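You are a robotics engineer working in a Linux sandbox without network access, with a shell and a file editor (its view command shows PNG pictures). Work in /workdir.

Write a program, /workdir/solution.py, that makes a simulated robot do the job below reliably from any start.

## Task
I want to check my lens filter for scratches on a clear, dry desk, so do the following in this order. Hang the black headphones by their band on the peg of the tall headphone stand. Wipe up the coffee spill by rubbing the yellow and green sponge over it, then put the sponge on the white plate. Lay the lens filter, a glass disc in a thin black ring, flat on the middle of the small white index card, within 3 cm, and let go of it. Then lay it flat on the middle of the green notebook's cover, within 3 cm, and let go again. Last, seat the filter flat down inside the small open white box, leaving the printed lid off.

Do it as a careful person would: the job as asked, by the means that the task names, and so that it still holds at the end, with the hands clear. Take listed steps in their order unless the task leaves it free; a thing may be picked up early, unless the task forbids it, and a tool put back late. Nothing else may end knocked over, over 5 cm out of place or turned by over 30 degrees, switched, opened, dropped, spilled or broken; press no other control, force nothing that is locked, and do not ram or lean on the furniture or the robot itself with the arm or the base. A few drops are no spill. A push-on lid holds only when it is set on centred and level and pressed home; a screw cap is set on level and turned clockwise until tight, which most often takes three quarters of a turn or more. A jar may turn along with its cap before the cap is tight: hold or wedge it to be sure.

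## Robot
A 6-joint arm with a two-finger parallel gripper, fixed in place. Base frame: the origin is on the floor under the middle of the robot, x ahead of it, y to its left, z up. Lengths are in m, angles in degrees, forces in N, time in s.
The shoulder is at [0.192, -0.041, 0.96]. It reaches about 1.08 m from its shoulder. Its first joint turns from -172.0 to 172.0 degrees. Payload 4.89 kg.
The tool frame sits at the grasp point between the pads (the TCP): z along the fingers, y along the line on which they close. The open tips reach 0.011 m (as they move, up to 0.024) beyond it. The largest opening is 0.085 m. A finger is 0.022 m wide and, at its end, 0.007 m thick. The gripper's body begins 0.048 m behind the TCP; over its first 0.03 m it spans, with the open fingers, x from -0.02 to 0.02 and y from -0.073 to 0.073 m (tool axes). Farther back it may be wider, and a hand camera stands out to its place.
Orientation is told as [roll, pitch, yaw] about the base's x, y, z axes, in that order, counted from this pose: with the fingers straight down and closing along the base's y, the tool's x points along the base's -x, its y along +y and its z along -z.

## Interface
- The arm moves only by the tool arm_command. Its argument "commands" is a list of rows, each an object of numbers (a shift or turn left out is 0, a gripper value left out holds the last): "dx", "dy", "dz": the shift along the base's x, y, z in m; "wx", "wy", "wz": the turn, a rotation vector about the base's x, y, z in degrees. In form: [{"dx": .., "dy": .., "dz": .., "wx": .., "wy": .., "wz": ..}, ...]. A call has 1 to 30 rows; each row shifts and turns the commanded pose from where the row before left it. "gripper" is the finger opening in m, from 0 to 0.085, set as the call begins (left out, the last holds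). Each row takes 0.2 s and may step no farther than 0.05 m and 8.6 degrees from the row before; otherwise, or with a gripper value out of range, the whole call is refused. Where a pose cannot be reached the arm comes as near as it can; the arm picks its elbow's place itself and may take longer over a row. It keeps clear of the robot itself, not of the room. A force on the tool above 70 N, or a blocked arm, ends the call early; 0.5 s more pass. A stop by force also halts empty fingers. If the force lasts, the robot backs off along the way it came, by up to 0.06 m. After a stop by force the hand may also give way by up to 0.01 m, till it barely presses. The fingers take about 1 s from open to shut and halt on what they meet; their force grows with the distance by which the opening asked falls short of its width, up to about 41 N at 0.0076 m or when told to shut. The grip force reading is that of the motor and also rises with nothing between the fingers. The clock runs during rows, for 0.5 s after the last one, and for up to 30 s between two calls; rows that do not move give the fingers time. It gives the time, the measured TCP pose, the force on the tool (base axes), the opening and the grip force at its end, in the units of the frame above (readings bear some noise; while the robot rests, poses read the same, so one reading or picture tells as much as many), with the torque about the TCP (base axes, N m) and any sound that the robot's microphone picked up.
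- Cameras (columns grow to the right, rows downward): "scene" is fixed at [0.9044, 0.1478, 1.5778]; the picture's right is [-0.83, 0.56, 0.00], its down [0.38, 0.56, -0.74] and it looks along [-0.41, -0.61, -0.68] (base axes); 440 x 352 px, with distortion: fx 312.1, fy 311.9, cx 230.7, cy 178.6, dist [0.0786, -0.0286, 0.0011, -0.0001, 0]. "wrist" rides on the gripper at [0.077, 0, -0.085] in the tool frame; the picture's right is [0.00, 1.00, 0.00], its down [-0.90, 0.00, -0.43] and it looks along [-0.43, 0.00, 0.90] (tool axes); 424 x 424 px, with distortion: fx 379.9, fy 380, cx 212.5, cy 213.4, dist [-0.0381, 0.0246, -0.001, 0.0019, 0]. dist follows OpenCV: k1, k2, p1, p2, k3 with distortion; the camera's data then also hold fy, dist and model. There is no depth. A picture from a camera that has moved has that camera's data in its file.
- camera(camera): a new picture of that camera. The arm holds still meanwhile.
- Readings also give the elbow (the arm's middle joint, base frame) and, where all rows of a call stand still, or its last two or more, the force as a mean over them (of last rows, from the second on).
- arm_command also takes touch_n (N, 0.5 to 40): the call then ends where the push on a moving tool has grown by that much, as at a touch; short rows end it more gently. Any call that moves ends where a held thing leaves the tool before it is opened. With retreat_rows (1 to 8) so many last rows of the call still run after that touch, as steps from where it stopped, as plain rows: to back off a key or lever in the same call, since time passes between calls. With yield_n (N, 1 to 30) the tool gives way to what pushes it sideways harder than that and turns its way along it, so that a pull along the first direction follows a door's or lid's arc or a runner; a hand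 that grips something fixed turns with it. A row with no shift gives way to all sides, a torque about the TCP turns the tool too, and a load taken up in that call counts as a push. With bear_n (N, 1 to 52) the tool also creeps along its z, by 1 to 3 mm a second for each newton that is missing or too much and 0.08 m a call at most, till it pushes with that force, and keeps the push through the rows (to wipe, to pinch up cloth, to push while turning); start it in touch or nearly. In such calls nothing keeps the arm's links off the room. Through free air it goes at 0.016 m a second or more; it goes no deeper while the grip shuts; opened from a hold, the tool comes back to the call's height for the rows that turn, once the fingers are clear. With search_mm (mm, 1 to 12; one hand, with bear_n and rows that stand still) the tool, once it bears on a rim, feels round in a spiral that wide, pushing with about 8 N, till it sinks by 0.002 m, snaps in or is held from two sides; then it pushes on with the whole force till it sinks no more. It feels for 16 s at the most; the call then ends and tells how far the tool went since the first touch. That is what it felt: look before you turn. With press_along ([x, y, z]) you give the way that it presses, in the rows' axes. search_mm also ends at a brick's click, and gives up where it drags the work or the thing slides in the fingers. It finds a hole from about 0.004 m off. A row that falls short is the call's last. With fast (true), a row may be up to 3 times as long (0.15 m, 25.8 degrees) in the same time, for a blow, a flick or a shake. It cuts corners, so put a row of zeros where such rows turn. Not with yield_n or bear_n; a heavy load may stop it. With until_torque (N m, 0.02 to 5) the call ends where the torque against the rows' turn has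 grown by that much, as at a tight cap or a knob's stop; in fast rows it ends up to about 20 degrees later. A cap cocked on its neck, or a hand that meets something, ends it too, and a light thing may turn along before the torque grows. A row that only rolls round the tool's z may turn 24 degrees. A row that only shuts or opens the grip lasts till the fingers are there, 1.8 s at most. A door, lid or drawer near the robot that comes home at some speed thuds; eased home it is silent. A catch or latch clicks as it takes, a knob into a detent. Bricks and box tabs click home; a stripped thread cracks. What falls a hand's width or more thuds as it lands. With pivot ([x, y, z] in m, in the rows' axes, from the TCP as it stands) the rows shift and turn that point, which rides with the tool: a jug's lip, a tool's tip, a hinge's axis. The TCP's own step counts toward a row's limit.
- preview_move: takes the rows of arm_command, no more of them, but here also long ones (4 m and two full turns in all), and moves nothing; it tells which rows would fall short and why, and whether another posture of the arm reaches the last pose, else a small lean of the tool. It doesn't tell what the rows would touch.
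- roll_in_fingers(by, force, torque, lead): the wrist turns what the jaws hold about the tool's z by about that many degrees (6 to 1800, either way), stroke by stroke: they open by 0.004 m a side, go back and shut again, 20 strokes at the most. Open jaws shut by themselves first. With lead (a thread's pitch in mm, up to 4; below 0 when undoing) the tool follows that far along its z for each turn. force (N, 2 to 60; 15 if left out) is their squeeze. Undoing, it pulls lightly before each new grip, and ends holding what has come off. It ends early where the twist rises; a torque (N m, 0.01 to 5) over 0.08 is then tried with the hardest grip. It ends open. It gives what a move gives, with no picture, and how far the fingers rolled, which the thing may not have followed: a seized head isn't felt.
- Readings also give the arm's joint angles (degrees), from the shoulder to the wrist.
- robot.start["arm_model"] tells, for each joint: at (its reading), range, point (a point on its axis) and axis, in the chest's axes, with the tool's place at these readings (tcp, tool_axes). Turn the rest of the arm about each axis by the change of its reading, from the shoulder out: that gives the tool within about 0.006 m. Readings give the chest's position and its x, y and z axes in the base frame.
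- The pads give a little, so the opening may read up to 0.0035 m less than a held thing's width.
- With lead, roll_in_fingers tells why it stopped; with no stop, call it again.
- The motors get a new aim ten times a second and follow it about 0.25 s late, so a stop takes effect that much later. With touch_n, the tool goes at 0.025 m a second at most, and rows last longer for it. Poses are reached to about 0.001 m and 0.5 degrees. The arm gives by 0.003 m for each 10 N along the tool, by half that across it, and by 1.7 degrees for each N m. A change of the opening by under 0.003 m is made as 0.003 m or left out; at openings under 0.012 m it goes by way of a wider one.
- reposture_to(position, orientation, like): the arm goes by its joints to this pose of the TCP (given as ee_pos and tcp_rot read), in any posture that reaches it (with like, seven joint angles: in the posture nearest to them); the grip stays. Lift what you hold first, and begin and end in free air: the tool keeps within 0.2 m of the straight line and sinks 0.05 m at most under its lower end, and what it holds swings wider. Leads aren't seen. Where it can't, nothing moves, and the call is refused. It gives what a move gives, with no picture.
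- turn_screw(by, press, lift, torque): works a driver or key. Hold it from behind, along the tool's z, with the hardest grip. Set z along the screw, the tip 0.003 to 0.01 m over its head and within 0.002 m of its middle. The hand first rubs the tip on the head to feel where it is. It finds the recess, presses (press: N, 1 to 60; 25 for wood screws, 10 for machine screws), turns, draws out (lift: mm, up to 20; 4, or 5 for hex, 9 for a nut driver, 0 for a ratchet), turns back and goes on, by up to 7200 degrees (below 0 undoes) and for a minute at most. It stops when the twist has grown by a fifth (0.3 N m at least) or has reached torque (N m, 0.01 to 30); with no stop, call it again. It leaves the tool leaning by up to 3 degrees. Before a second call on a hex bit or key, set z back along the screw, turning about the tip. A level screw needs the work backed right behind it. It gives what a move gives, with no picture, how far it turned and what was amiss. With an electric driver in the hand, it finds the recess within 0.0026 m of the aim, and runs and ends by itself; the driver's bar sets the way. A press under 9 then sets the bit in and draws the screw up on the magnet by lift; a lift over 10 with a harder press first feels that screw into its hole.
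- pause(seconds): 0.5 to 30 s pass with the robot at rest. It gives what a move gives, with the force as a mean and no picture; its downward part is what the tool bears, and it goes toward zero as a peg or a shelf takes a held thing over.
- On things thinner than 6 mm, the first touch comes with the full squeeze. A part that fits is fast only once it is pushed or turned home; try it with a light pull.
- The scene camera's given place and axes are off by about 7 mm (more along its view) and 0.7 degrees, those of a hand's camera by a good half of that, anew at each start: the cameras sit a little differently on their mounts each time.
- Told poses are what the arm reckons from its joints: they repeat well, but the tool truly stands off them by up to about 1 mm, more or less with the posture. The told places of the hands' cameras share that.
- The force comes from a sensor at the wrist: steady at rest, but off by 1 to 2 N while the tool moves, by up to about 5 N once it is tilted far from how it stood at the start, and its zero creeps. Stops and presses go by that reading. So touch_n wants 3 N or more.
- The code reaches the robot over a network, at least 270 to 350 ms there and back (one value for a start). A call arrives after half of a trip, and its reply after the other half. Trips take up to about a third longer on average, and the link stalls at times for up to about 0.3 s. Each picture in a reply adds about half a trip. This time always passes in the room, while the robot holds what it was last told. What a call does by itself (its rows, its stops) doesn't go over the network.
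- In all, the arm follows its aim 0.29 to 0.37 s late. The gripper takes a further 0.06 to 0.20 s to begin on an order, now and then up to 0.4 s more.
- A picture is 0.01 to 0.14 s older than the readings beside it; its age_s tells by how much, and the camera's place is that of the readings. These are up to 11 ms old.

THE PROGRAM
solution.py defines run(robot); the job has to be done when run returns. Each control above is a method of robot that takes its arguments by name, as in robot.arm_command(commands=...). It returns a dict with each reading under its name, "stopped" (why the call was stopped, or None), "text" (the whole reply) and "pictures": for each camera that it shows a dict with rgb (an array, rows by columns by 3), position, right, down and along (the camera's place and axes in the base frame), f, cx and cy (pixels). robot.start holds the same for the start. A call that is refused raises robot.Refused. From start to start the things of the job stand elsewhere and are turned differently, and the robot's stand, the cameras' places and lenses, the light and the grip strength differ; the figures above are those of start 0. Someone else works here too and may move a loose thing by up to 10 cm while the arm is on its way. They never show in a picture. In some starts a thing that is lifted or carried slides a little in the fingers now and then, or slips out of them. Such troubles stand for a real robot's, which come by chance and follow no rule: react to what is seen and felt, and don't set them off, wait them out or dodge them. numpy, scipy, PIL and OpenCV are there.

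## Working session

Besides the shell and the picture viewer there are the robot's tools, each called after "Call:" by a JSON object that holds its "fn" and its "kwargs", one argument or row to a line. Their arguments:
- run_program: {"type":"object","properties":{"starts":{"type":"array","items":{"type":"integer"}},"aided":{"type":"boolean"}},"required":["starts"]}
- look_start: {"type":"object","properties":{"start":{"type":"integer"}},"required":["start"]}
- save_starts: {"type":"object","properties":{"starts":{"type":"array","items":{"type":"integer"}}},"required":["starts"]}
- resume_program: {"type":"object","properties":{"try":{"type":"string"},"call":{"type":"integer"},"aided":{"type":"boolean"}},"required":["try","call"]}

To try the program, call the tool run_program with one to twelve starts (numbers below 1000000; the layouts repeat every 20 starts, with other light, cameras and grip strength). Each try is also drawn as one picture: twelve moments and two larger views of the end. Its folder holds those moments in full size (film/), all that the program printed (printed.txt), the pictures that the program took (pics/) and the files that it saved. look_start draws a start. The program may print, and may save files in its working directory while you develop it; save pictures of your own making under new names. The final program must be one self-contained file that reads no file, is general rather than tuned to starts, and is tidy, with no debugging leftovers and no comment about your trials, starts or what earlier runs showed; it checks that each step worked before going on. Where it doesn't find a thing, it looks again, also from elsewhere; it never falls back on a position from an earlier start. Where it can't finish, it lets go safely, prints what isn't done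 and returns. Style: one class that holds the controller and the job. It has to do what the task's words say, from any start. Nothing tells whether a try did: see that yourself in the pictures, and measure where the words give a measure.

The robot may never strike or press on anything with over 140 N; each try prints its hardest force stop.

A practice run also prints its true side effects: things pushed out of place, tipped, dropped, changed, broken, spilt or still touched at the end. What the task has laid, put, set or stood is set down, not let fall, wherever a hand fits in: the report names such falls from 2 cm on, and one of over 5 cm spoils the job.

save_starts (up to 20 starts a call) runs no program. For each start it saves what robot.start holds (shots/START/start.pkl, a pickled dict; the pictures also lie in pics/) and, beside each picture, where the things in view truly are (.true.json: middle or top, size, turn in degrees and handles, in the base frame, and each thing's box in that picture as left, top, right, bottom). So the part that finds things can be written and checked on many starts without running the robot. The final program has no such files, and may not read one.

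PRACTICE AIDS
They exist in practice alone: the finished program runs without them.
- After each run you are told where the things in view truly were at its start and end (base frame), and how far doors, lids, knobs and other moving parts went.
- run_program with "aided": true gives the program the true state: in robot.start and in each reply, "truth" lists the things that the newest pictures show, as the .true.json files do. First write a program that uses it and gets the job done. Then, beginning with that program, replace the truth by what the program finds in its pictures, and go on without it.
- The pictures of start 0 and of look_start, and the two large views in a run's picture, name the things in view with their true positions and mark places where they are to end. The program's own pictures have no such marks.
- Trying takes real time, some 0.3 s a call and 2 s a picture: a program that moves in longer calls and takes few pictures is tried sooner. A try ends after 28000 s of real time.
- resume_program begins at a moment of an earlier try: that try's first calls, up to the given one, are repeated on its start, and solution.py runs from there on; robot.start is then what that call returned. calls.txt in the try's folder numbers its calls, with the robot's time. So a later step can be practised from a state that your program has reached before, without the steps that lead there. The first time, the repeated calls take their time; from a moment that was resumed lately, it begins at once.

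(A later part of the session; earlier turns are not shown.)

```bash
cd /workdir && cat src/35_calib.py src/50_hand.py src/90_job.py
```

```text
    def unhidden(self, view):
        """Where a wrist picture shows neither the fingers nor what they hold."""
        if "unhidden" not in view.maps:
            tip = self.tip_length(view.gap)
            parts = [np.stack(grid([-0.012, 0.012], side * (view.gap / 2 + np.array([-0.001, out])), along), axis=-1)
                     for side in (-1, 1) for out, along in ((0.009, [-0.03, tip + 0.001]), (0.03, [-0.06, -0.016]))]
            hidden = self.silhouette(view, [placed(view.tool, part) for part in parts + view.load])
            margin = 9 if self.mount_error.any() else 27
            view.maps["unhidden"] = cv2.dilate(hidden, np.ones((margin, margin), np.uint8)) == 0
        return view.maps["unhidden"]

    def silhouette(self, view, parts):
        mask = np.zeros(view.rgb.shape[:2], np.uint8)
        for part in parts:
            cv2.fillConvexPoly(mask, cv2.convexHull(np.int32(np.round(self.project(view, part)))), 1)
        return mask

    @staticmethod
    def crossing(place_a, rays_a, place_b, rays_b):
        """Where pairs of rays pass each other, and the angle by which they miss."""
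        base, normal = place_b - place_a, np.cross(rays_a, rays_b)
        square = np.maximum(dot(normal, normal), 1e-9)
        depth_a = dot(np.cross(base, rays_b), normal) / square
        depth_b = dot(np.cross(base, rays_a), normal) / square
        points = (place_a + rays_a * depth_a[..., None] + place_b + rays_b * depth_b[..., None]) / 2
        miss = dot(base, normal) / np.sqrt(square) / np.maximum(np.hypot(depth_a, depth_b), 0.1)
        return points, np.where(np.minimum(depth_a, depth_b) > 0.12, miss, 1.0)

    def shared_features(self, views):
        """The features that two views share: each one's first view and ray (in camera axes), and its second."""
        sift, found, pairs = cv2.SIFT_create(2500, contrastThreshold=0.012), [], []
        for index, view in enumerate(views):
            grey = cv2.cvtColor(view.rgb, cv2.COLOR_RGB2GRAY)
            points, looks = sift.detectAndCompute(grey, np.uint8(self.unhidden(view)))
            if len(points) > 10:
                found.append(Record(index=index, place=view.place, axes=view.axes,
                                    rays=self.rays(view, np.array([point.pt for point in points]) - 0.25),
                                    looks=np.sqrt(looks / looks.sum(axis=1, keepdims=True))))
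        for a, b in itertools.combinations(found, 2):
            if np.linalg.norm(a.place - b.place) < 0.08:
                continue
            across = unit(np.cross(b.place - a.place, a.rays))
            likeness = np.where(np.abs(across @ b.rays.T) < 0.035, a.looks @ b.looks.T, 0)
            best, mine = likeness.argmax(axis=1), np.arange(len(a.rays))
            second, first = np.sqrt(np.maximum(1 - np.partition(likeness, -2, axis=1)[:, -2:], 0)).T
            good = (first < 0.78 * second) & (first < 0.36) & (likeness.argmax(axis=0)[best] == mine)
            good &= np.abs(self.crossing(a.place, a.rays, b.place, b.rays[best])[1]) < 0.03
            if good.sum() >= 6:
                pairs.append((np.full(good.sum(), a.index), a.rays[good] @ a.axes.T,
                              np.full(good.sum(), b.index), b.rays[best[good]] @ b.axes.T))
        if not pairs:
            raise RuntimeError("the pictures of the desk have nothing in common")
        return [np.concatenate(column) for column in zip(*pairs)]

    def calibrate(self, views):
        """Finds the wrist camera's true mount, the desk's height and the places of features.

        Last, each view may shift and turn a little by itself, as the arm's told poses are not exact.
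        """
        matches = self.shared_features(views)
        told_places, told_axes = zip_poses([(view.told_place, view.told_axes) for view in views])
        some, on_desk = slice(None, None, len(matches[0]) // 3000 + 1), np.zeros(len(matches[0]), bool)

        def cloud(errors, chosen):
            errors = np.broadcast_to(errors, (len(views), 6))
            places = told_places + (errors[:, None, :3] @ told_axes)[:, 0]
            axes = Rotation.from_rotvec(np.array(errors[:, 3:])).as_matrix() @ told_axes
            a, rays_a, b, rays_b = [column[chosen] for column in matches]
            return self.crossing(places[a], (rays_a[:, None] @ axes[a])[:, 0],
                                 places[b], (rays_b[:, None] @ axes[b])[:, 0])

        def misfits(errors, desk):
            points, miss = cloud(errors, some)
            return np.r_[miss / 0.001, (points[on_desk[some], 2] - desk) / 0.002]

        x = np.r_[self.mount_error, self.desk]
        for softness in (4.0, 1.0, 1.0):
            x = least_squares(lambda x: np.r_[misfits(x[:6], x[6]), x[:6] / np.repeat([0.004, 0.008], 3)], x,
                              loss="cauchy", f_scale=softness, x_scale=0.005).x
            points, miss = cloud(x[:6], slice(None))
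            heights = np.sort(points[(np.abs(miss) < 0.003) & (np.abs(points[:, 2] - self.desk) < 0.25), 2])
            if len(heights) < 20:
                raise RuntimeError("no desk top was seen")
            x[6] = heights[np.argmax(np.searchsorted(heights, heights + 0.006) - np.arange(len(heights)))] + 0.003
            on_desk = (np.abs(points[:, 2] - x[6]) < 0.005) & (np.abs(miss) < 0.003)
        self.mount_error, self.desk = x[:6], float(np.median(points[on_desk, 2]))

        def errors_of(own):
            return self.mount_error + own.reshape(-1, 6) * np.repeat([0.0004, 0.001], 3)

        on_desk = np.abs(points[:, 2] - self.desk) < 0.02
        errors = errors_of(least_squares(lambda own: np.r_[misfits(errors_of(own), self.desk), own],
                                         np.zeros(6 * len(views)), loss="soft_l1", max_nfev=8).x)
        for view, error in zip(views, errors):
            self.correct(view, error).maps.clear()
        points, miss = cloud(errors, slice(None))
        self.features = points[np.abs(miss) < 0.002]

    def map_clutter(self):
        """Keeps as obstacles the features over the desk that belong to no known thing.

        Tall clutter is taken to go on upward, since pictures seldom show all of it.
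        """
        points = thinned(self.features, 0.004)
        points = points[distances(points, self.obstacle_points(clutter=False), 0.03) > 0.02]
        low = points[(points[:, 2] > self.desk + 0.012) & (points[:, 2] < self.desk + 0.13)]
        low = low[cKDTree(low).query_ball_point(low, 0.03, return_length=True) >= 4]
        low = low[inside_by(self.skin_of("headphones"), low) < 0]
        tall = level(points[points[:, 2] >= self.desk + 0.13])
        tall = thinned(tall[cKDTree(tall).query_ball_point(tall, 0.02, return_length=True) >= 5], 0.012)
        self.clutter = np.vstack([low] + [tall + UP * (self.desk + h) for h in np.arange(0.135, 0.55, 0.02)])
        flat = thinned(self.features[np.abs(self.features[:, 2] - self.desk) < 0.004], 0.004)
        flat = np.vstack([flat[cKDTree(flat).query_ball_point(flat, 0.03, return_length=True) >= 4],
                          self.obstacle_points(clutter=False)])
        self.desk_outline = flat[ConvexHull(flat[:, :2]).vertices]

    # ------------------------------------------------------------------ picking up and setting down

    @staticmethod
    def leaning(forward, lean):
        """Tool axes with the camera on the forward side, the hand leaning that way by so many degrees."""
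        a = np.radians(lean)[..., None]
        return axes_from(-UP * np.cos(a) - forward * np.sin(a), forward)

    def line_up(self, name, plan):
        """Hovers over a grasp of the thing, planning anew till a look finds it where it was."""
        for _ in range(6):
            grasp = plan()
            if grasp is None:
                return None
            hover = backed(compose(self.things[name], grasp.own), grasp.hover)
            moved = self.notice(name, [self.photograph()]) if self.travel(hover, gripper=OPEN) else None
            if moved is None:
                self.find(name)
            elif moved < 0.01:
                return grasp
        raise RuntimeError(f"the hand could not be lined up with the {name}")

    def close_on(self, name, squeeze, widths):
        """Shuts the fingers if the thing lies between them; tells whether they hold the expected width."""
        if not self.still_there(name, self.photograph(), 0.55 if name == "filter" else 0.42):
            return False
        self.open_gap = self.gap
        self.grip(squeeze)
        if widths[0] < self.gap < widths[1] and self.reply["gripper_force"] > 3:
            self.held, self.hold, self.held_gap = name, compose(inverse(self.pose), self.things[name]), self.gap
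        return self.held == name

    def take(self, name, grasp, opening, squeeze, widths, lift):
        """Grips the thing that the hand hovers over and lifts it; tells whether it came along."""
        goal = compose(self.things[name], grasp.own)
        self.grip(opening)
        if self.follow([backed(goal, 0.07)]) and self.follow([goal], 0.01, touch_n=7):
            if self.close_on(name, squeeze, widths):
                self.shift(lift * UP, 0.01)
        if not self.held:
            self.grip(opening)
            self.follow([backed(goal, grasp.hover)], 0.015)
        return self.held == name

    def load_is_lost(self):
        """Tells whether the load has just left the fingers; it is then taken to lie under them."""
        if not self.held or (self.reply["gripper_force"] > 2 and self.gap > self.held_gap / 2):
            return False
        self.things[self.held] = self.at_rest(self.held, compose(self.pose, self.hold))
        self.held = None
        return True

    def lower(self, most, touch=3.0):
        """Sinks till something bears the hand or its load; tells whether that happened."""
        self.shift(-most * UP, 0.004, touch_n=touch)
        return "force" in (self.reply["stopped"] or "")

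    def let_go(self, opening):
        if self.held:
            self.things[self.held] = compose(self.pose, self.hold)
        self.held = None
        self.grip(opening)

    def put_back(self):
        """Sets the load, if there is one, down where it was picked up."""
        for _ in range(2):
            if self.held and self.travel(raised(compose(self.things[self.held], inverse(self.hold)), 0.05)):
                self.set_down(0.07)
        if self.held:
            raise RuntimeError(f"the {self.held} cannot be put back")

    def set_down(self, most):
        """Lowers the load onto whatever lies under it, and lets go."""
        self.lower(most, 4.0)
        self.lay_down(self.open_gap)

    def lay_down(self, opening):
        """Lets go of a load that rests on a level surface, and draws the hand back."""
        name = self.held
        self.let_go(opening)
        if name:
            self.things[name] = self.at_rest(name, self.things[name])
        self.shift(-0.1 * self.axes[:, 2], 0.012)

    def check_hold(self, view):
        """Measures how the load sits between the fingers; gives the share of its outline that is borne out."""
        bare = changed(view, load=[], maps={})
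        centre, axes = inverse(self.hold)
        shifts = [[*way, 0, 0, 0] for way in (axes * [0.001, 0.0003, 0.001]).T]
        turns = [[*np.cross(centre, np.radians(way)), *way] for way in (axes * [0.2, 1.0, 0.4]).T]
        fit = self.fit(self.shapes[self.held], [bare], compose(self.pose, self.hold), np.array(shifts + turns),
                       stiffness=3.0)
        if fit.support > 0.3:
            self.hold = compose(inverse(self.pose), fit.pose)
        return fit.support

    # ------------------------------------------------------------------ the job

    def look_around(self):
        self.leave_mast()
        views = self.take_stock()
        self.spill = self.find_spill(views)
        if self.spill is None:
            self.spill = self.find_spill(views + self.survey(8.0))
        if self.spill is None:
            raise RuntimeError("no spill was seen")

    def clear_off(self):
        """Sets down what is held and lifts the hand clear of everything."""
        try:
            self.put_back()
        except RuntimeError:
            self.set_down(self.place[2] - self.desk)
        for rise in (0.15, 0.1, 0.05):
            if self.travel(raised(self.pose, rise)):
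                return

    def work(self):
        steps = [("look over the desk", self.look_around),
                 ("hang up the headphones", self.hang_headphones),
                 ("wipe up the spill", self.wipe_spill),
                 ("put the sponge on the plate", self.put_sponge_on_plate),
                 ("lay the filter on the card", lambda: self.move_filter("card")),
                 ("lay the filter on the notebook", lambda: self.move_filter("notebook")),
                 ("seat the filter in the box", lambda: self.move_filter("box"))]
        for done, (_, step) in enumerate(steps):
            try:
                step()
            except Exception as trouble:
                print(f"Not done: {', '.join(name for name, _ in steps[done:])} ({trouble}).")
                self.clear_off()
                return
        print("All steps are done.")


def run(robot):
    DeskJob(robot).work()
```

```bash
cd /workdir && cat src/60_head.py src/80_filter.py
```

```text
    # ------------------------------------------------------------------ headphones

    def hang_poses(self, grasps, tilt, swing):
        """The tool's poses with the headphones on the peg, just over it and in front of it, and on leaving."""
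        upright = np.array([[0.0, 0.0, -1.0], [0.0, 1.0, 0.0], [1.0, 0.0, 0.0]])
        crown = np.array([-0.004, 0.0, PEG_HEIGHT + PEG_RADIUS]), turn(UP * swing) @ turn([0, tilt, 0]) @ upright
        on = compose(compose(compose(self.things["stand"], crown), inverse(self.shapes["headphones"].crown)), grasps)
        over = raised(on, 0.028)
        return Record(on=on, over=over, front=(over[0] - 0.09 * self.things["stand"][1][:, 0], over[1]),
                      leaving=[backed(on, 0.045), raised(backed(on, 0.115), 0.035)])

    def best_hangs(self, grasps):
        """For each grasp the cost of its best way of hanging, with that way's tilt and swing."""
        ways, costs = np.transpose(grid([2, 7, 12, 17], [0, -10, 10])), []
        for tilt, swing in ways:
            poses = self.hang_poses(grasps, tilt, swing)
            by_stand, elsewhere = [np.min([self.clearance(*pose, gap=BAND_OPENING, skip=skip)
                                           for pose in (poses.on, poses.over, poses.front, *poses.leaving)], axis=0)
                                   for skip in (["headphones"], ["headphones", "stand"])]
            cost = (tilt ** 2 + swing ** 2) / 300 + 60 * np.maximum(0.015 - by_stand, 0) + 40 * np.maximum(0.04 - elsewhere, 0)
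            costs.append(np.where((by_stand > 0.004) & (elsewhere > 0.018), cost, np.inf))
        return np.min(costs, axis=0), ways[np.argmin(costs, axis=0)]

    def band_grasps(self):
        """Grasps of the padded band, in the lying headphones' frame, from which they can be hung."""
        angle, lean = grid([-46, -38, 40, 48, 56], np.arange(-24, 41, 8))
        shape, (middle, along) = self.shapes["headphones"], band_point(angle)
        middle, along = placed(shape.rest, middle), along @ shape.rest[1].T
        axes = self.leaning(unit(level(along)) * -np.sign(angle)[:, None], lean)
        places = middle - axes[..., 2] * np.maximum(0.006, 0.036 - middle[:, 2])[:, None]
        balls = self.hand_balls(BAND_OPENING)
        centres = places[:, None] + balls[:, :3] @ axes.transpose(0, 2, 1)
        past_cups = np.min(distances(centres, shape.cup_skin, 0.1) - balls[:, 3], axis=1)
        costs, ways = self.best_hangs((places, axes))
        costs += (lean / 40) ** 2 + 50 * np.maximum(0.03 - past_cups, 0)
        usable = np.isfinite(costs) & (past_cups > 0.008)
        return Record(own=(places[usable], axes[usable]), costs=costs[usable], ways=ways[usable])

    def room_to_take(self, lying, grasps, opening, lift):
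        """The room for each of the grasps (columns) with the headphones lying in each of the poses (rows)."""
        poses = compose((lying[0][:, None], lying[1][:, None]), grasps)
        room = [self.clearance(*pose, gap=gap, skip=["headphones"])
                for pose, gap in ((poses, opening), (backed(poses, 0.1), OPEN), (raised(poses, lift), opening))]
        return np.min(room, axis=0).reshape(poses[0].shape[:2])

    def band_costs(self, grasps, lying):
        """What each grasp (columns) costs when the headphones lie in each of the poses (rows)."""
        room = self.room_to_take(lying, grasps.own, BAND_OPENING, 0.06)
        joints = self.posture(*compose((lying[0][:, None], lying[1][:, None]), grasps.own)).joints
        hanging = self.posture(*self.hang_poses(grasps.own, 6, 0).on).joints
        costs = (grasps.costs + 50 * np.maximum(0.03 - room, 0) + np.maximum(30 - joints[..., 2], 0) / 30
                 + ((hanging[:, 5] - joints[..., 5]) / 200) ** 2)
        return np.where(room > 0.008, costs, np.inf)

    def way_to_peg(self, start, front, load):
        """Waypoints that raise the headphones upright at once and bring them to the peg from above.

        That lifts their lead over the things on the desk instead of dragging it through them.
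        """
        rise, share, draw_in, facing = grid([1.0, 0.5, 0.0], [0.0, 0.15, 0.3, 0.5], np.arange(0, 0.25, 0.04), [0, 1])
        for i in np.argsort(draw_in + 0.3 * share - 0.3 * rise):
            top = front[0] + CARRY_RISE * rise[i] * (UP - 0.3 * self.things["stand"][1][:, 0]), front[1]
            place = level(start[0] + share[i] * (top[0] - start[0])) + UP * top[0][2]
            swing = facing[i] * (bearing(place - self.shoulder) - bearing(top[0] - self.shoulder))
            via = place - draw_in[i] * unit(level(place - self.shoulder)), turn(UP * swing) @ top[1]
            if self.clearance(*via, 0.015, load, ["headphones"])[0] > 0.02:
                leeway, room = self.leeway([start, via, top, front], 0.015, load, ["headphones"])
                if leeway > -0.01 and room.min() > 0:
                    return [via, top]
        return None

    def plan_band_grasp(self):
        grasps, lying = self.band_grasps(), self.things["headphones"]
        costs = self.band_costs(grasps, zip_poses([lying]))[0]
        for i in [i for i in np.argsort(costs) if np.isfinite(costs[i])][:6]:
            own = picked(grasps.own, i)
            if self.way_to_peg(raised(compose(lying, own), 0.06), self.hang_poses(own, *grasps.ways[i]).front,
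                               self.load_balls("headphones", inverse(own))):
                return Record(own=own, hover=0.1, hang=grasps.ways[i])
        return None

    def plan_moving(self):
        """A grasp of an ear cup, and a free place close by where the band lies well for the hand."""
        lying, shape = self.things["headphones"], self.shapes["headphones"]
        cup, side, lean = grid([0, 1], [-1, 1], np.arange(-30, 31, 10))
        cups = CUPS[cup.astype(int)]
        axes = self.leaning(unit(level(heading(cups[:, 3]) @ shape.rest[1].T)) * side[:, None], lean)
        own = placed(shape.rest, cups[:, :3]) - 0.018 * axes[..., 2], axes
        x, y, angle = grid(np.arange(-0.15, 0.16, 0.025), np.arange(-0.15, 0.16, 0.025), np.arange(-160, 161, 20))
        goals = lying[0] + np.c_[x, y, 0 * x], turn(angle[:, None] * UP) @ lying[1]
        footprint = thinned(level(shape.skin), 0.015)
        spots = level(goals[0][:, None] + footprint @ goals[1].transpose(0, 2, 1))
        free = distances(spots, level(self.obstacle_points(["headphones"])), 0.03).min(axis=1)
        effort = 50 * (0.03 - free) + 4 * np.hypot(x, y) + np.abs(angle) / 200
        usable = (free > 0.008) & (inside_by(self.desk_outline, spots).min(axis=1) > 0.03)
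        goals, effort = picked(goals, usable), effort[usable]
        room = np.minimum(*[self.room_to_take(pose, own, CUP_OPENING, 0.035) for pose in (zip_poses([lying]), goals)])
        costs = effort + self.band_costs(self.band_grasps(), goals).min(axis=1, initial=np.inf)
        costs = np.where(room > 0.015, costs[:, None] + (lean / 30) ** 2 + 50 * np.maximum(0.04 - room, 0), np.inf)
        for best in np.argsort(costs, axis=None)[:min(200, np.isfinite(costs).sum())]:
            goal, grasp = [picked(poses, i) for poses, i in zip((goals, own), np.unravel_index(best, costs.shape))]
            ends = [raised(compose(pose, grasp), 0.035) for pose in (lying, goal)]
            last_joint = self.posture(*zip_poses(ends)).joints[:, 5]
            load = self.load_balls("headphones", inverse(grasp))
            if (abs(last_joint[1] - last_joint[0]) < 185
                    and self.clearance(*self.through(ends, 0.015, 5.0), 0.045, load, ["headphones"]).min() > 0.004):
                return Record(own=grasp, hover=0.11, goal=goal)
        return None

    def move_headphones(self):
        """Lifts the headphones by a cup and lays them where the hand can get at their band."""
        grasp = self.line_up("headphones", self.plan_moving)
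        if grasp is None:
            raise RuntimeError("the headphones lie where the hand cannot take them")
        if self.take("headphones", grasp, CUP_OPENING, 0.0, (0.028, 0.055), 0.035):
            self.follow([raised(compose(grasp.goal, grasp.own), 0.035)], 0.015, 4.0)
            if self.held:
                self.lower(0.045, 6.0)
            self.lay_down(CUP_OPENING)
        self.find("headphones")

    def face_peg(self, hang):
        """Carries the headphones to the front of the peg; tells whether it is seen where it was."""
        front = self.hang_poses(inverse(self.hold), *hang).front
        way = self.way_to_peg(self.pose, front, self.load_balls())
        if not (way and self.follow(way, 0.025, 5.0) and self.follow([front], 0.01, touch_n=6)):
            return False
        view = self.photograph()
        self.check_hold(view)
        lip = self.fit(LIP, [self.mask_load(view)], self.things["stand"], ON_DESK[:2] * [[0.3], [1.0]], stiffness=1.0)
        if lip.support > LIP.least:
            self.things["stand"] = lip.pose
        return lip.support > LIP.least

    def put_on_peg(self, hang):
        """Passes the held band over the peg, lowers it till the peg bears it, and lets go."""
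        for _ in range(3):
            poses = self.hang_poses(inverse(self.hold), *hang)
            if self.follow([poses.front], 0.01, 3.0) and self.follow([poses.over], 0.01, touch_n=5):
                if self.lower(0.045) and self.held and abs(self.place[2] - poses.on[0][2]) < 0.016:
                    self.let_go(BAND_OPENING)
                    self.follow(poses.leaving, 0.015)
                    return True
                self.follow([poses.over], 0.01)
            self.follow([poses.front], 0.01)
            if not self.held:
                break
            self.check_hold(self.photograph())
        return False

    def hang_on_peg(self):
        """Whether a look at the stand shows the headphones hanging there."""
        shape, peg_top = self.shapes["headphones"], placed(self.things["stand"], UP * (PEG_HEIGHT + PEG_RADIUS))
        pivot = within(self.things["headphones"], peg_top)
        swings = [[*np.cross(pivot, np.radians(way)), *way] for way in np.eye(3)]
        fit = self.fit(shape, [self.photograph()], self.things["headphones"], np.vstack([ANY_WAY[:3], swings]),
                       (0.02, 0.012, 0.012, 0.008, 0.005, 0.003), stiffness=1.0)
        self.things["headphones"] = fit.pose
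        return fit.support > 0.3 and np.linalg.norm(placed(fit.pose, shape.crown[0]) - peg_top) < 0.035

    def hang_headphones(self):
        for _ in range(5):
            grasp = self.line_up("headphones", self.plan_band_grasp)
            if grasp is None:
                self.move_headphones()
                continue
            if self.take("headphones", grasp, BAND_OPENING, 0.0, (0.008, 0.024), 0.06):
                self.check_hold(self.photograph())
                if self.face_peg(grasp.hang) and self.put_on_peg(grasp.hang) and self.hang_on_peg():
                    return
                self.put_back()
                self.find("stand", 0.4)
            self.find("headphones")
        raise RuntimeError("the headphones would not go onto the peg")

    # ------------------------------------------------------------------ lens filter

    def middle_of(self, name):
        return self.things[name][0] + UP * SURFACES[name][2]

    def lead_near(self, views, centre):
        """The places about a centre where the pictures show a long, dark cable."""
        places = self.lattice(centre + 0.002 * UP, 0.11, 0.001)
        dark, shown = self.desk_map(views[:1], "dark", places)
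        ridge = cv2.morphologyEx(np.where(shown, dark, dark.max()), cv2.MORPH_TOPHAT, disc(11))
        shown &= np.linalg.norm(level(places - self.things["filter"][0]), axis=-1) > 0.036
        strokes = cv2.morphologyEx(np.uint8(shown & (ridge > 0.5)), cv2.MORPH_OPEN, disc(3))
        _, labels, sizes, _ = cv2.connectedComponentsWithStats(strokes)
        return places[(labels > 0) & (np.hypot(sizes[:, 2], sizes[:, 3]) > 60)[labels]]

    def lead_moves(self, name, lead, aside):
        """Ways to pinch the lead, so far along it from a thing's middle, and to lay it beside that thing."""
        middle = self.middle_of(name)
        spot = lead[np.linalg.norm(lead - middle, axis=1).argmin()]
        for step in (aside, 0.0):
            near = lead[np.linalg.norm(lead - spot, axis=1) < 0.022]
            along = np.linalg.svd(level(near - near.mean(axis=0)), full_matrices=False)[2][0]
            along *= np.sign(np.cross(UP, along) @ (middle - self.shoulder))
            spot = lead[np.linalg.norm(lead - spot - step * along, axis=1).argmin()]
        spot, across = level(near.mean(axis=0)) + UP * middle[2], np.cross(UP, along)
        facing, side, far, lean, swing = grid([-1, 1], [1, -1], [0.1, 0.085, 0.07, 0.055], [0, 15, 30, 45], [0, -25, 25])
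        axes = self.leaning(along * facing[:, None], 0 * lean)
        pinches = spot - self.tip_length(LEAD_OPENING) * axes[..., 2], axes
        tips = spot + across * (side * far - across @ (spot - middle))[:, None] + UP * (0.011 + lean[:, None] / 1e4)
        axes = turn(UP * swing[:, None]) @ turn(along * lean[:, None]) @ axes
        ends = tips - self.tip_length(0.0) * axes[..., 2], axes
        room = np.min([self.clearance(*pose, gap=LEAD_OPENING, skip=[name, "card", "notebook"])
                       for pose in (pinches, raised(pinches, 0.04), ends, raised(ends, 0.02), backed(ends, 0.06))], axis=0)
        costs = ((side < 0) - 20 * far + (lean / 38) ** 3 + np.abs(swing) / 60 + 16 * abs(aside) + 50 * np.maximum(0.025 - room, 0)
                 + np.abs(self.roll_to(pinches)) / 600)
        return [Record(cost=costs[i], pinch=picked(pinches, i), end=picked(ends, i)) for i in np.flatnonzero(room > 0.005)]

    def move_lead(self, name, lead):
        """Pinches the lead where it crosses a thing's middle, and lays it aside."""
        moves = [move for aside in (0.0, -0.025, 0.025) for move in self.lead_moves(name, lead, aside)]
        for move in sorted(moves, key=lambda move: move.cost)[:20]:
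            if self.travel(raised(move.pinch, 0.04), gripper=LEAD_OPENING):
                if self.shift(-0.028 * UP) and self.lower(0.018):
                    self.shift(0.0018 * UP)
                    self.grip(0.0)
                    self.follow([raised(move.pinch, 0.025), raised(move.end, 0.015), move.end], 0.008, 3.0, touch_n=6)
                    self.grip(0.018)
                self.shift(-0.06 * self.axes[:, 2])
                return

    def free_place_on(self, name):
        """A place for the filter near a thing's middle, and the lead near it, which is moved if in the way."""
        side, off = grid(np.arange(0, 360, 30), [0.0, 0.005, 0.01, 0.015, 0.02])
        for allowed in (0.006, 0.011, 0.011, 0.021):
            lead = self.lead_near(self.find(name, 0.3), self.middle_of(name))
            if name == "box" or not len(lead):
                return 0 * UP, lead
            offsets = heading(side) * off[:, None]
            free = distances(level(self.middle_of(name) + offsets), level(lead), 0.045)
            usable = (free > 0.036) & (off < allowed)
            if usable.any():
                return offsets[np.where(usable, off - 0.6 * free, np.inf).argmin()], lead
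            self.move_lead(name, lead)
        raise RuntimeError(f"the headphones' lead lies across the {name}")

    def finger_costs(self, poses, rest, lead):
        """How ill the open fingers fit at these tool poses, round a filter that rests at that place."""
        base = self.surface_under(rest)
        room = np.min([self.clearance(*pose, gap=FILTER_OPENING, skip=["filter", base])
                       for pose in (poses, backed(poses, 0.11))], axis=0)
        closing = poses[1][..., 1]
        tips = np.stack([rest + closing * out + np.cross(closing, UP) * side
                         for out in (-0.043, -0.032, 0.032, 0.043) for side in (-0.011, 0.0, 0.011)], axis=1)
        costs = 60 * np.maximum(0.015 - room, 0) + np.abs(self.roll_to(poses)) / 400 + 300 * closing[:, 2] ** 2
        if len(lead):
            costs += 400 * (0.012 - distances(level(tips), level(lead), 0.012).min(axis=1))
        if base:
            spare = np.min(SURFACES[base][:2] - np.abs(within(self.things[base], tips)[..., :2]), axis=(1, 2))
            costs += 500 * np.maximum(0.006 - spare, 0)
        if base == "box":
            costs += 100 * (closing @ self.things["box"][1][:, 1]) ** 2
        return np.where(room > 0.001, costs, np.inf)

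    def plan_filter_grasp(self, lead):
        """The fingers' tips on either side of the filter, level with its underside."""
        lying = self.things["filter"]
        yaw, lean = grid(np.arange(0, 360, 5), [0, -10, 10, -20, 20])
        axes = self.leaning(heading(yaw), lean)
        tips = UP * 0.011 * np.abs(np.sin(np.radians(lean)))[:, None]
        own = tips - self.tip_length(FILTER_OPENING) * axes[..., 2], axes
        poses = backed(compose(lying, own), 0.005 if self.is_propped("filter", lying) else 0.0)
        costs = self.finger_costs(poses, lying[0], lead) + np.abs(lean) / 8
        return Record(own=picked(own, costs.argmin()), hover=0.11) if np.isfinite(costs.min()) else None

    def reach_filter(self, goal):
        """Brings the open tips down beside the filter, feeling for the surface if it lies flat on one."""
        if not (self.follow([backed(goal, 0.055)]) and self.follow([raised(goal, 0.012)], 0.01, touch_n=5)):
            return False
        if self.is_propped("filter", self.things["filter"]):
            return self.follow([goal], 0.004, touch_n=3) or self.shift(0.003 * UP)
        if self.lower(0.02) and self.place[2] < goal[0][2] + 0.0035:
            self.things["filter"] = raised(self.things["filter"], self.place[2] - goal[0][2])
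            return self.shift(0.0052 * UP)
        return False

    def take_filter(self):
        """Grips the filter by its ring and lifts it; tells whether it came along."""
        views = self.find("filter", 0.28)
        base = self.surface_under(self.things["filter"][0])
        if base and self.notice(base, views) is None:
            self.find(base)
        lead = self.lead_near(views, self.things["filter"][0])
        grasp = self.line_up("filter", lambda: self.plan_filter_grasp(lead))
        if grasp is None:
            raise RuntimeError("the filter lies where the hand cannot take it")
        goal = compose(self.things["filter"], grasp.own)
        self.grip(FILTER_OPENING)
        if self.reach_filter(goal) and self.close_on("filter", 0.055, (0.0563, 0.063)):
            self.shift(0.045 * UP, 0.008)
        if not self.held:
            self.grip(FILTER_OPENING)
            self.follow([backed(goal, grasp.hover)], 0.015)
        return bool(self.held)

    def pose_for_filter(self, place, lead):
        """The best tool pose for laying the held filter at a place, or None."""
        yaw = bearing(self.things["box"][1][:, 0]) + np.arange(0.0, 360.0, 2.0)
        poses = compose((place, turn(yaw[:, None] * UP)), inverse(self.hold))
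        costs = self.finger_costs(poses, place, lead)
        return picked(poses, costs.argmin()) if np.isfinite(costs.min()) else None

    def lay_filter(self, name, offset, lead):
        """Carries the held filter low over the desk, and lets go when the thing bears it."""
        pose = self.pose_for_filter(self.middle_of(name) + offset, lead)
        if not pose or not self.travel(raised(pose, 0.05), skip=["notebook", "card"]):
            return False
        view = self.photograph()
        if not self.still_there(name, view):
            return False
        self.centre_hold(view)
        pose = self.pose_for_filter(self.middle_of(name) + offset, lead)
        if pose and self.follow([raised(pose, 0.045)], 0.01):
            if self.lower(0.055) and self.held and self.place[2] < pose[0][2] + 0.014:
                self.lay_down(0.067 if name == "box" else FILTER_OPENING)
                return True
        self.shift(0.04 * UP, 0.008)
        return False

    def centre_hold(self, view):
        """Corrects the hold for a filter that has slid along the pads."""
        bare = changed(view, load=[], maps={})
        fit = self.fit(SHAPES["filter"], [bare], compose(self.pose, self.hold), ON_DESK[:2], stiffness=1.0)
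        if fit.support > 0.6:
            self.hold = compose(inverse(self.pose), fit.pose)

    def filter_lies_on(self, name):
        """Whether a look shows the filter lying flat at the middle of a thing."""
        if self.notice("filter", self.find(name, 0.3)[:1], 0.06) is None:
            self.find("filter", 0.28)
        lying = self.things["filter"]
        return np.linalg.norm(level(lying[0] - self.things[name][0])) < 0.024 and not self.is_propped("filter", lying)

    def move_filter(self, name):
        for _ in range(7):
            offset, lead = self.free_place_on(name)
            if self.take_filter() and self.lay_filter(name, offset, lead) and self.filter_lies_on(name):
                return
            self.put_back()
        raise RuntimeError(f"the filter would not stay at the middle of the {name}")
```

```bash
cd /workdir && cat src/70_wipe.py; cat t_320.py t_dims.py t_tf3.py ed.py dev.py drop.py
```

```text
    # ------------------------------------------------------------------ sponge

    def find_spill(self, views):
        """The places that the coffee covers: the brownest broad patch on the desk."""
        places = self.lattice(level(self.shoulder) + UP * self.desk, 1.05, 0.004)
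        brown, shown = self.bare_desk_map(views, "brown", places)
        inside = inside_by(self.desk_outline, places)
        excess = (brown - np.median(brown[shown & (inside > 0)])) * shown
        broad = cv2.blur(excess, (17, 17)) * (inside > 0)
        peak = np.unravel_index(broad.argmax(), broad.shape)
        if broad[peak] < 0.3:
            return None
        wet = cv2.morphologyEx(np.uint8(cv2.blur(excess, (3, 3)) > 0.5 * broad[peak]), cv2.MORPH_OPEN, disc(5))
        return places[largest_patch(wet * (np.linalg.norm(places - places[peak], axis=-1) < 0.14))]

    def coffee_left(self, spill):
        """The places in and about the spill that still look wet, or else those that can't be seen."""
        places = self.lattice(spill.mean(axis=0), 0.16, 0.002)
        near = distances(places, spill, 0.02) < 0.012
        views, unseen = [], near
        while len(views) < 4 and unseen.sum() > 0.04 * near.sum():
            view = self.look_at(places[unseen].mean(axis=0), 0.4, views, slant=12.0, above_centre=20.0)
            if view is None:
                break
            views.append(view)
            brown, shown = self.bare_desk_map(views, "brown", places)
            unseen = near & ~shown
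        if unseen.sum() > 0.3 * near.sum():
            return places[unseen]
        excess = cv2.blur((brown - np.median(brown[shown])) * shown, (3, 3))
        return places[cv2.morphologyEx(np.uint8(near & (excess > 0.28)), cv2.MORPH_OPEN, disc(3)) > 0]

    def pose_on_plate(self, grasp):
        """The best tool pose for setting the sponge on the plate with this grasp, and its cost."""
        yaw, side, off = grid(np.arange(0, 360, 15), np.arange(0, 360, 60), [0.0, 0.012])
        middle = self.things["plate"][0] + UP * SURFACES["plate"][2]
        poses = compose((middle + heading(side) * off[:, None], turn(yaw[:, None] * UP)), grasp)
        room = np.min([self.clearance(*pose, gap=SPONGE_OPENING, skip=["plate", "sponge"])
                       for pose in (poses, raised(poses, 0.05), backed(poses, 0.1))], axis=0)
        costs = 40 * off + 60 * np.maximum(0.045 - room, 0) + np.abs(self.posture(*poses).joints[:, 5]) / 600
        costs[room < 0.018] = np.inf
        return picked(poses, costs.argmin()), costs.min()

    def plan_sponge_grasp(self):
        """A grasp across the sponge's width, leaning along its length if the plate cannot be reached else."""
        side, lean = grid([0, 180], np.arange(-30, 31, 10))
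        own = UP * (0.024 + 0.00016 * np.abs(lean))[:, None], self.leaning(heading(side), lean)
        poses = compose(self.things["sponge"], own)
        skip = ["sponge", self.surface_under(self.things["sponge"][0])]
        room = np.min([self.clearance(*pose, gap=SPONGE_OPENING, skip=skip)
                       for pose in (poses, backed(poses, 0.12))], axis=0)
        costs = ((lean / 25) ** 2 + 50 * np.maximum(0.02 - room, 0) + np.abs(self.posture(*poses).joints[:, 5]) / 400
                 + [self.pose_on_plate(picked(own, i))[1] for i in range(len(lean))])
        costs[room < 0.001] = np.inf
        return Record(own=picked(own, costs.argmin()), hover=0.12) if np.isfinite(costs.min()) else None

    def take_sponge(self):
        for _ in range(5):
            if self.held:
                return
            grasp = self.line_up("sponge", self.plan_sponge_grasp)
            if grasp is None:
                raise RuntimeError("the sponge lies where the hand cannot take it")
            self.take("sponge", grasp, SPONGE_OPENING, 0.04, (0.0403, 0.05), 0.04)
        if not self.held:
            raise RuntimeError("the sponge would not stay in the hand")

    def room_for_sponge(self, wet, margin, cell=0.002):
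        """The sponge's best turn for the wet places, where its middle may then go, and what it leaves out."""
        places = self.lattice(wet.mean(axis=0), 0.24, cell)
        free = distances(places + 0.015 * UP, np.vstack([self.clutter, self.shoulder]), 0.03) - 0.01
        for name in self.things:
            if name != "sponge":
                free = np.minimum(free, -inside_by(self.skin_of(name), places))
        spots = tuple(np.int32(np.round((wet - places[0, 0]) / cell))[:, [1, 0]].T)
        ways = []

        def left_out(region, footprint):
            swept = cv2.dilate(np.uint8(region), cv2.morphologyEx(footprint, cv2.MORPH_OPEN, disc(13)))
            return wet[(swept[spots] == 0) & (free[spots] > 0.002)]

        for yaw in np.arange(0.0, 360.0, 6.0):
            square = self.lattice(0 * UP, 0.056, cell) @ turn(UP * yaw)
            footprint = np.uint8(np.all(np.abs(square[..., :2]) < SPONGE_SIZE / 2, axis=-1))
            allowed = cv2.dilate(np.uint8(free < margin), footprint) == 0
            nearest = places[allowed][cKDTree(places[allowed]).query(thinned(wet, 0.012))[1]]
            poses = compose((nearest, np.tile(turn(UP * yaw), (len(nearest), 1, 1))), inverse(self.hold))
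            room = self.clearance(*poses, skip=["notebook", "plate", "card"]).min()
            if room > 0.008:
                cost = (60 * len(left_out(allowed, footprint)) / len(wet) + 30 * max(0.03 - room, 0)
                        + abs(self.roll_to(poses).mean()) / 500)
                ways.append(Record(cost=cost, axes=turn(UP * yaw), footprint=footprint, allowed=allowed, nearest=nearest))
        if not ways:
            raise RuntimeError("the sponge cannot be brought to the spill")
        return changed(min(ways, key=lambda way: way.cost), places=places, cell=cell, left_out=left_out)

    def plan_loops(self, wet):
        """Tool poses along loops over the wet places, well clear of other things; and the places left out."""
        room = self.room_for_sponge(wet, 0.009)
        region = np.uint8(room.allowed & (inside_by(grown(room.nearest, 0.008), room.places) > 0))
        broad = cv2.morphologyEx(region, cv2.MORPH_OPEN, disc(11))
        largest = np.uint8(largest_patch(broad if broad.any() else region))
        depth = cv2.distanceTransform(largest, cv2.DIST_L2, 5) * room.cell
        way = []
        for inset in np.arange(0.0, depth.max(), 0.022):
            contours = cv2.findContours(np.uint8(depth > inset), cv2.RETR_EXTERNAL, cv2.CHAIN_APPROX_NONE)[0]
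            loop = room.places[tuple(cv2.approxPolyDP(max(contours, key=len), 1.0, True)[:, 0, ::-1].T)]
            first = np.linalg.norm(loop - (way[-1] if way else self.place), axis=1).argmin()
            way += [*loop[first:], *loop[:first + 1]]
        poses = [compose((place, room.axes), inverse(self.hold)) for place in way[::-1] + way[1:]]
        return poses, room.left_out(largest, room.footprint)

    def plan_strokes(self, wet):
        """Tool poses for strokes from the middle of the spill out to the wet places and back.

        They may come close to other things, since they go toward them and cannot drag them along.
        """
        room = self.room_for_sponge(wet, 0.002)
        depth = cv2.distanceTransform(np.uint8(room.allowed), cv2.DIST_L2, 5) * room.cell
        fitness = np.minimum(depth, 0.03) - 0.3 * np.linalg.norm(room.places - self.spill.mean(axis=0), axis=-1)
        way = [room.places[room.allowed][fitness[room.allowed].argmax()]]
        for end in thinned(room.nearest, 0.024):
            cells = np.int32(np.round((np.linspace(way[0], end, 12)[:-1] - room.places[0, 0]) / room.cell))
            if room.allowed[cells[:, 1], cells[:, 0]].all():
                way += [end, end, end + 0.02 * unit(way[0] - end), end, end, way[0]]
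        return [compose((place, room.axes), inverse(self.hold)) for place in way]

    def rub(self, poses):
        """Presses the sponge on the desk and moves it through the poses; tells whether it kept its seat."""
        seated = (self.travel(raised(poses[0], 0.04)) and self.lower(0.06) and self.held
                  and abs(self.place[2] - poses[0][0][2]) < 0.015)
        if seated:
            pressing = dict(bear_n=6.0, press_along=[0.0, 0.0, -1.0])
            self.command(np.zeros((3, 6)), **pressing)
            self.follow([(level(place) + UP * self.place[2], axes) for place, axes in poses], 0.012, **pressing)
        self.shift(0.04 * UP, 0.01)
        return seated and self.held

    def wipe_spill(self):
        """Rubs over the spill and a margin round it, then over what was left out or still looks wet."""
        wet, looped = thinned(grown(self.spill, 0.006), 0.004), False
        for attempt in range(8):
            if not self.held:
                for name in ("plate", "notebook"):
                    self.find(name, 0.4)
                self.take_sponge()
            poses, missed = (self.plan_strokes(wet), []) if looped else self.plan_loops(wet)
            if not self.rub(poses):
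                self.put_back()
                continue
            looped, wet = True, missed
            if len(wet) <= 3:
                wet = self.coffee_left(self.spill)
                if len(wet) < (10 if attempt < 4 else 50):
                    return
        raise RuntimeError("some coffee is left")

    def lay_sponge(self):
        """Carries the held sponge to the plate, and lets go when the plate's floor bears it."""
        pose, cost = self.pose_on_plate(inverse(self.hold))
        if not np.isfinite(cost):
            self.put_back()
            return False
        if not (self.travel(raised(pose, 0.05)) and self.still_there("plate", self.photograph())):
            return False
        if self.lower(0.07) and self.held and self.place[2] < pose[0][2] + 0.015:
            self.lay_down(SPONGE_OPENING)
            return True
        self.shift(0.05 * UP)
        return False

    def put_sponge_on_plate(self):
        for _ in range(6):
            self.find("plate", 0.36)
            self.take_sponge()
            if self.lay_sponge():
                if self.notice("sponge", self.find("plate", 0.36), 0.06) is None:
                    self.find("sponge")
                if np.linalg.norm(level(self.things["sponge"][0] - self.things["plate"][0])) < 0.03:
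                    return
        raise RuntimeError("the sponge would not stay on the plate")
from t_show import *
from solution import *
dr='/workdir/runs/031_start320'; D=shots(dr); j=S.DeskJob(Fake(320)); V=[j.correct(d['view'],np.zeros(6)) for d in D[:9]]
for v in V: v.maps={}
j.calibrate(V); print(j.desk, j.mount_error)
p=np.array([.276,-.629,j.desk]); sh=SHAPES['box']
C=j.likely_poses(sh,V,level(j.shoulder)+UP*j.desk,1.1,50)
for i,pose in enumerate(C):
    if np.linalg.norm(pose[0]-p)<.08:
        show=j.views_showing(V,pose[0]); f=j.fit(sh,show,pose); print(i,np.round(pose[0]-p,3),bearing(pose[1][:,0]).round(),'->',np.round(f.pose[0]-p,3),bearing(f.pose[1][:,0]).round(),f.support,len(show))
f=j.fit(sh,j.views_showing(V,p),(p,turn(UP*-135))); print(f.support,len(C))
P=j.lattice(p+UP*sh.height,.12,.001); m,s=j.desk_map(V,'white',P)
cv2.imwrite('tmp/a.png',cv2.resize(cv2.normalize(m,None,0,255,cv2.NORM_MINMAX),None,fx=3,fy=3)); print(m.min(),m.max())
import sys,glob,os,pickle
from cache import *
from fake import Fake
from solution import round_part,slab
def prepared(n):
    f=f'tmp/prep{n}.pkl'
    j=S.DeskJob(Fake(n))
    if not os.path.exists(f):
        D=shots(n); K=[d for d in D if 'take_stock' in d['who'] or 'survey' in d['who']][:9]
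        V=[j.correct(d['view'],np.zeros(6)) for d in K]
        for v in V: v.maps={}
        j.calibrate(V); pickle.dump((V,j.mount_error,j.desk),open(f,'wb'))
    V,j.mount_error,j.desk=pickle.load(open(f,'rb')); return j,V
NS=[100,101,102,103,104,105,106,107,108,109,110,111,112,113,114,115,116,117,118,119,123,124]
if __name__=='__main__':
    C=[(n,*prepared(n)) for n in NS]
    def test(name,label,parts):
        s=[]
        for n,j,V in C:
            p,yaw=true_xy(n,name); pose=(np.r_[p,j.desk],rz(yaw)); s.append(j.fit(S.changed(S.SHAPES[name],parts=parts),j.views_showing(V,pose[0]),pose).support)
        print(name,label,'mean %.3f'%np.mean(s),np.sort(s)[:4].round(2))
    for r,h in((.1,.02),(.101,.02),(.102,.02),(.103,.02),(.101,.023),(.1,.023)): test('plate',(r,h),[round_part([(0.06, 0.06, 0.0), (r,r,h)])])
    for a in((.21,.148,.013,.008),(.212,.15,.013,.008),(.21,.145,.013,.008),(.21,.151,.013,.008),(.21,.148,.013,.012),(.208,.148,.013,.008)): test('notebook',a,[slab(*a)])
    for a in((.089,.061,.032,.024),(.087,.059,.032,.024),(.091,.063,.032,.024),(.089,.061,.032,.027),(.089,.061,.032,.021),(.089,.061,.034,.026)): test('sponge',a,[slab(*a)])
import sys,json
from t_dims import *
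for n in map(int,sys.argv[1:]):
  j,V=prepared(n); out=[]
  TT={k:true_xy(n,k)[0] for k in S.SHAPES}
  for k in S.SHAPES:
    if k=='stand': continue
    p,yaw=true_xy(n,k)
    cands=j.likely_poses(S.SHAPES[k],V,S.level(j.shoulder)+S.UP*j.desk,1.1,50); T=[];F=[]
    for i,(place,axes) in enumerate(cands):
        place,axes=j.at_rest(k,(place,axes)); show=j.views_showing(V,place)
        f=j.fit_thing(k,show,(place,axes)); s=f.support*min(f.seen/.5,1)*(1-.15/max(f.seen_in_all,.2))
        e=np.linalg.norm(f.pose[0][:2]-p)
        (T if e<.012 else F).append((s,f.pose[0][:2]))
    t=max([a for a,b in T],default=0); fs,fp=max(F,key=lambda a:a[0])
    near=min(TT,key=lambda q:np.linalg.norm(TT[q]-fp))
    out.append(f"{k[:4]} {t:.2f}/{fs:.2f}"+(f"[{near[:4]} {np.linalg.norm(TT[near]-fp):.2f}]" if t-fs<.25 else ''))
  print(n,' '.join(out),flush=True)
import glob
def sub(a,b,cnt=1):
    fs=[f for f in sorted(glob.glob('/workdir/src/*.py')) if a in open(f).read()]
    assert len(fs)==1,(len(fs),a[:80])
    s=open(fs[0]).read(); assert cnt is None or s.count(a)==cnt,(s.count(a),a[:80]); open(fs[0],'w').write(s.replace(a,b))
def method(name,new):
    """replace a whole method (with its decorator kept) by new text"""
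    import re
    fs=[f for f in sorted(glob.glob('/workdir/src/*.py')) if f'    def {name}(' in open(f).read()]; assert len(fs)==1,(name,fs)
    s=open(fs[0]).read(); i=s.index(f'\n    def {name}(')+1
    m=re.search(r'\n\n(    def |    @|    # ---|\ndef )',s[i:]); k=i+m.start()+1 if m else len(s)
    open(fs[0],'w').write(s[:i]+new.strip('\n')+'\n'+s[k:] if new.strip() else s[:i]+s[k+1:])


# ---- practice-only hooks
import pickle as _pk, resource as _res, traceback as _tb, sys as _sys
_log = open('log.txt', 'w'); _views = open('views.pkl', 'wb'); _n = [0]; _LIMIT = [1e9]
def _say(*a):
    print(*a, file=_log, flush=True)
def _who():
    return '<'.join(f.name for f in _tb.extract_stack()[-3:-9:-1] if f.name not in ('follow', 'shift', '_w', '_command_d', '<listcomp>', 'look_from'))
_photo, _cmd, _notice, _search = DeskJob.photograph, DeskJob.command, DeskJob.notice, DeskJob.search
def _photograph(self):
    v = _photo(self); v.index = _n[0]; _n[0] += 1
    _pk.dump(dict(view=v, who=_who(), things=dict(self.things), held=self.held, hold=self.hold, desk=self.desk, err=self.mount_error,
                  clutter=self.clutter, desk_outline=self.desk_outline, time=self.reply['time'], truth=_truth[0]), _views); _views.flush()
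    _say('PIC', v.index, _who()); return v
def _command(self, rows, **o):
    if self.reply['time'] > _LIMIT[0]: raise RuntimeError('dev time limit')
    ok = _cmd(self, rows, **o); r = self.reply
    _say('%.1f' % r['time'], _who(), len(rows), o or '', 'p', np.round(self.place, 4), 'F', r['contact_force'], 'gap', r['finger_gap'], r['gripper_force'], 'q', np.int32(r['joint angles'])[[0, 1, 3, 4, 5, 6]],
         '' if ok else 'STOP ' + str(r['stopped']), [l for l in r['text'].split('\n') if 'reach' in l or 'sound' in l or 'heard' in l] or '')
    return ok
def _notice2(self, name, *a, **k):
    m = _notice(self, name, *a, **k); _say('  notice', name, None if m is None else round(float(m), 4), np.round(self.things[name][0], 4), round(float(bearing(self.things[name][1][:, 0]))), 'PROPPED %.0f' % np.degrees(np.arccos(min(1, self.things[name][1][2, 2]))) if self.is_propped(name, self.things[name]) else '', 'OVER' if name == 'headphones' and self.shapes[name] is OVERTURNED[name] else ''); return m
def _search2(self, name, *a, **k):
    f = _search(self, name, *a, **k); _say('  search', name, f and (round(float(f.support), 2), round(float(f.seen), 2), np.round(f.pose[0], 3))); return f
DeskJob.photograph, DeskJob.command, DeskJob.notice, DeskJob.search = _photograph, _command, _notice2, _search2
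_truth = [None]; _init, _fit, _hold = DeskJob.__init__, DeskJob.fit, DeskJob.check_hold
class _Spy:
    def __init__(s, r): s._r = r
    def __getattr__(s, k): return getattr(s._r, k)
    def camera(s, **k):
        o = s._r.camera(**k); _truth[0] = o.get('truth'); return o
def _init2(self, robot): _init(self, _Spy(robot))
def _fit2(self, *a, **k):
    f = _fit(self, *a, **k); w = _sys._getframe(1).f_code.co_name
    if w not in ('search', '<genexpr>', 'notice', '<listcomp>', 'fits_near', 'fit_stand'):
        _say('  fit', w + ('' if w != 'still_there' else ' ' * 0),  round(float(f.support), 2), round(float(f.seen), 2), 'shift', np.round(within(a[2], f.pose[0]) * 1000, 1), 'turn', np.round(turn_of(a[2][1].T @ f.pose[1]), 1), _sys._getframe(1).f_locals.get('name', ''), _sys._getframe(2).f_code.co_name)
    return f
DeskJob.__init__, DeskJob.fit = _init2, _fit2
_cl = DeskJob.coffee_left
def _cl2(self, spill):
    w = _cl(self, spill); _say('  coffee_left', len(w), 'of', len(spill) * 4); return w
DeskJob.coffee_left = _cl2
_pw, _ps = DeskJob.plan_loops, DeskJob.plan_strokes
def _pw2(self, wet):
    r = _pw(self, wet); _say('  plan_wiping', len(wet), 'missed', len(r[1])); return r
def _ps2(self, wet):
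    r = _ps(self, wet); _say('  plan_wiping strokes', len(wet), len(r)); return r
DeskJob.plan_loops, DeskJob.plan_strokes = _pw2, _ps2
_co = DeskJob.clear_off
def _co2(self): _say('TRACE', _tb.format_exc()); _co(self)
DeskJob.clear_off = _co2

# ---- practice-only: open the fingers on purpose in mid-carry to exercise the recovery
_cmd_d = DeskJob.command; _D = {}
def _command_d(self, rows, **o):
    if not _D:
        rng = np.random.default_rng(int(abs(self.robot.start['pictures']['scene']['position'][0]) * 1e6) + SEED)
        _D.update(rng=rng, left={'headphones': int(rng.random() < P_HEAD), 'sponge': int(rng.random() < P_SPONGE), 'filter': N_FILTER})
    rng, left, name = _D['rng'], _D['left'], self.held
    stack = [f.name for f in _tb.extract_stack()]
    if name and left[name] and not o and len(rows) >= 5 and ('travel' in stack or 'face_peg' in stack) and 'put_back' not in stack \
            and rng.random() < {'headphones': 1.0, 'sponge': 0.45, 'filter': 0.7 if self.surface_under(self.things['filter'][0]) else 0.15}[name]:
        left[name] -= 1; k = int(rng.integers(1, len(rows) + 1)) if name != 'filter' else int(np.clip(rng.choice([rng.integers(2, 6), len(rows) - rng.integers(1, 5)]), 1, len(rows)))
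        if not _cmd_d(self, rows[:k]): return False
        _say('DROP', name, k, 'of', len(rows), 'at', np.round(self.place, 3))
        z = [dict(dx=0.0)] * 3
        self.robot.arm_command(commands=z * (2 if name == 'headphones' else 1), gripper=float(min(self.open_gap + (0.03 if name == 'headphones' else 0), OPEN)))
        return _cmd_d(self, np.zeros((5, 6)), gripper={'headphones': 0.0, 'sponge': 0.04, 'filter': 0.055}[name])
    return _cmd_d(self, rows, **o)
DeskJob.command = _command_d
SEED, P_HEAD, P_SPONGE, N_FILTER = 1, 0.6, 0.3, 3
```

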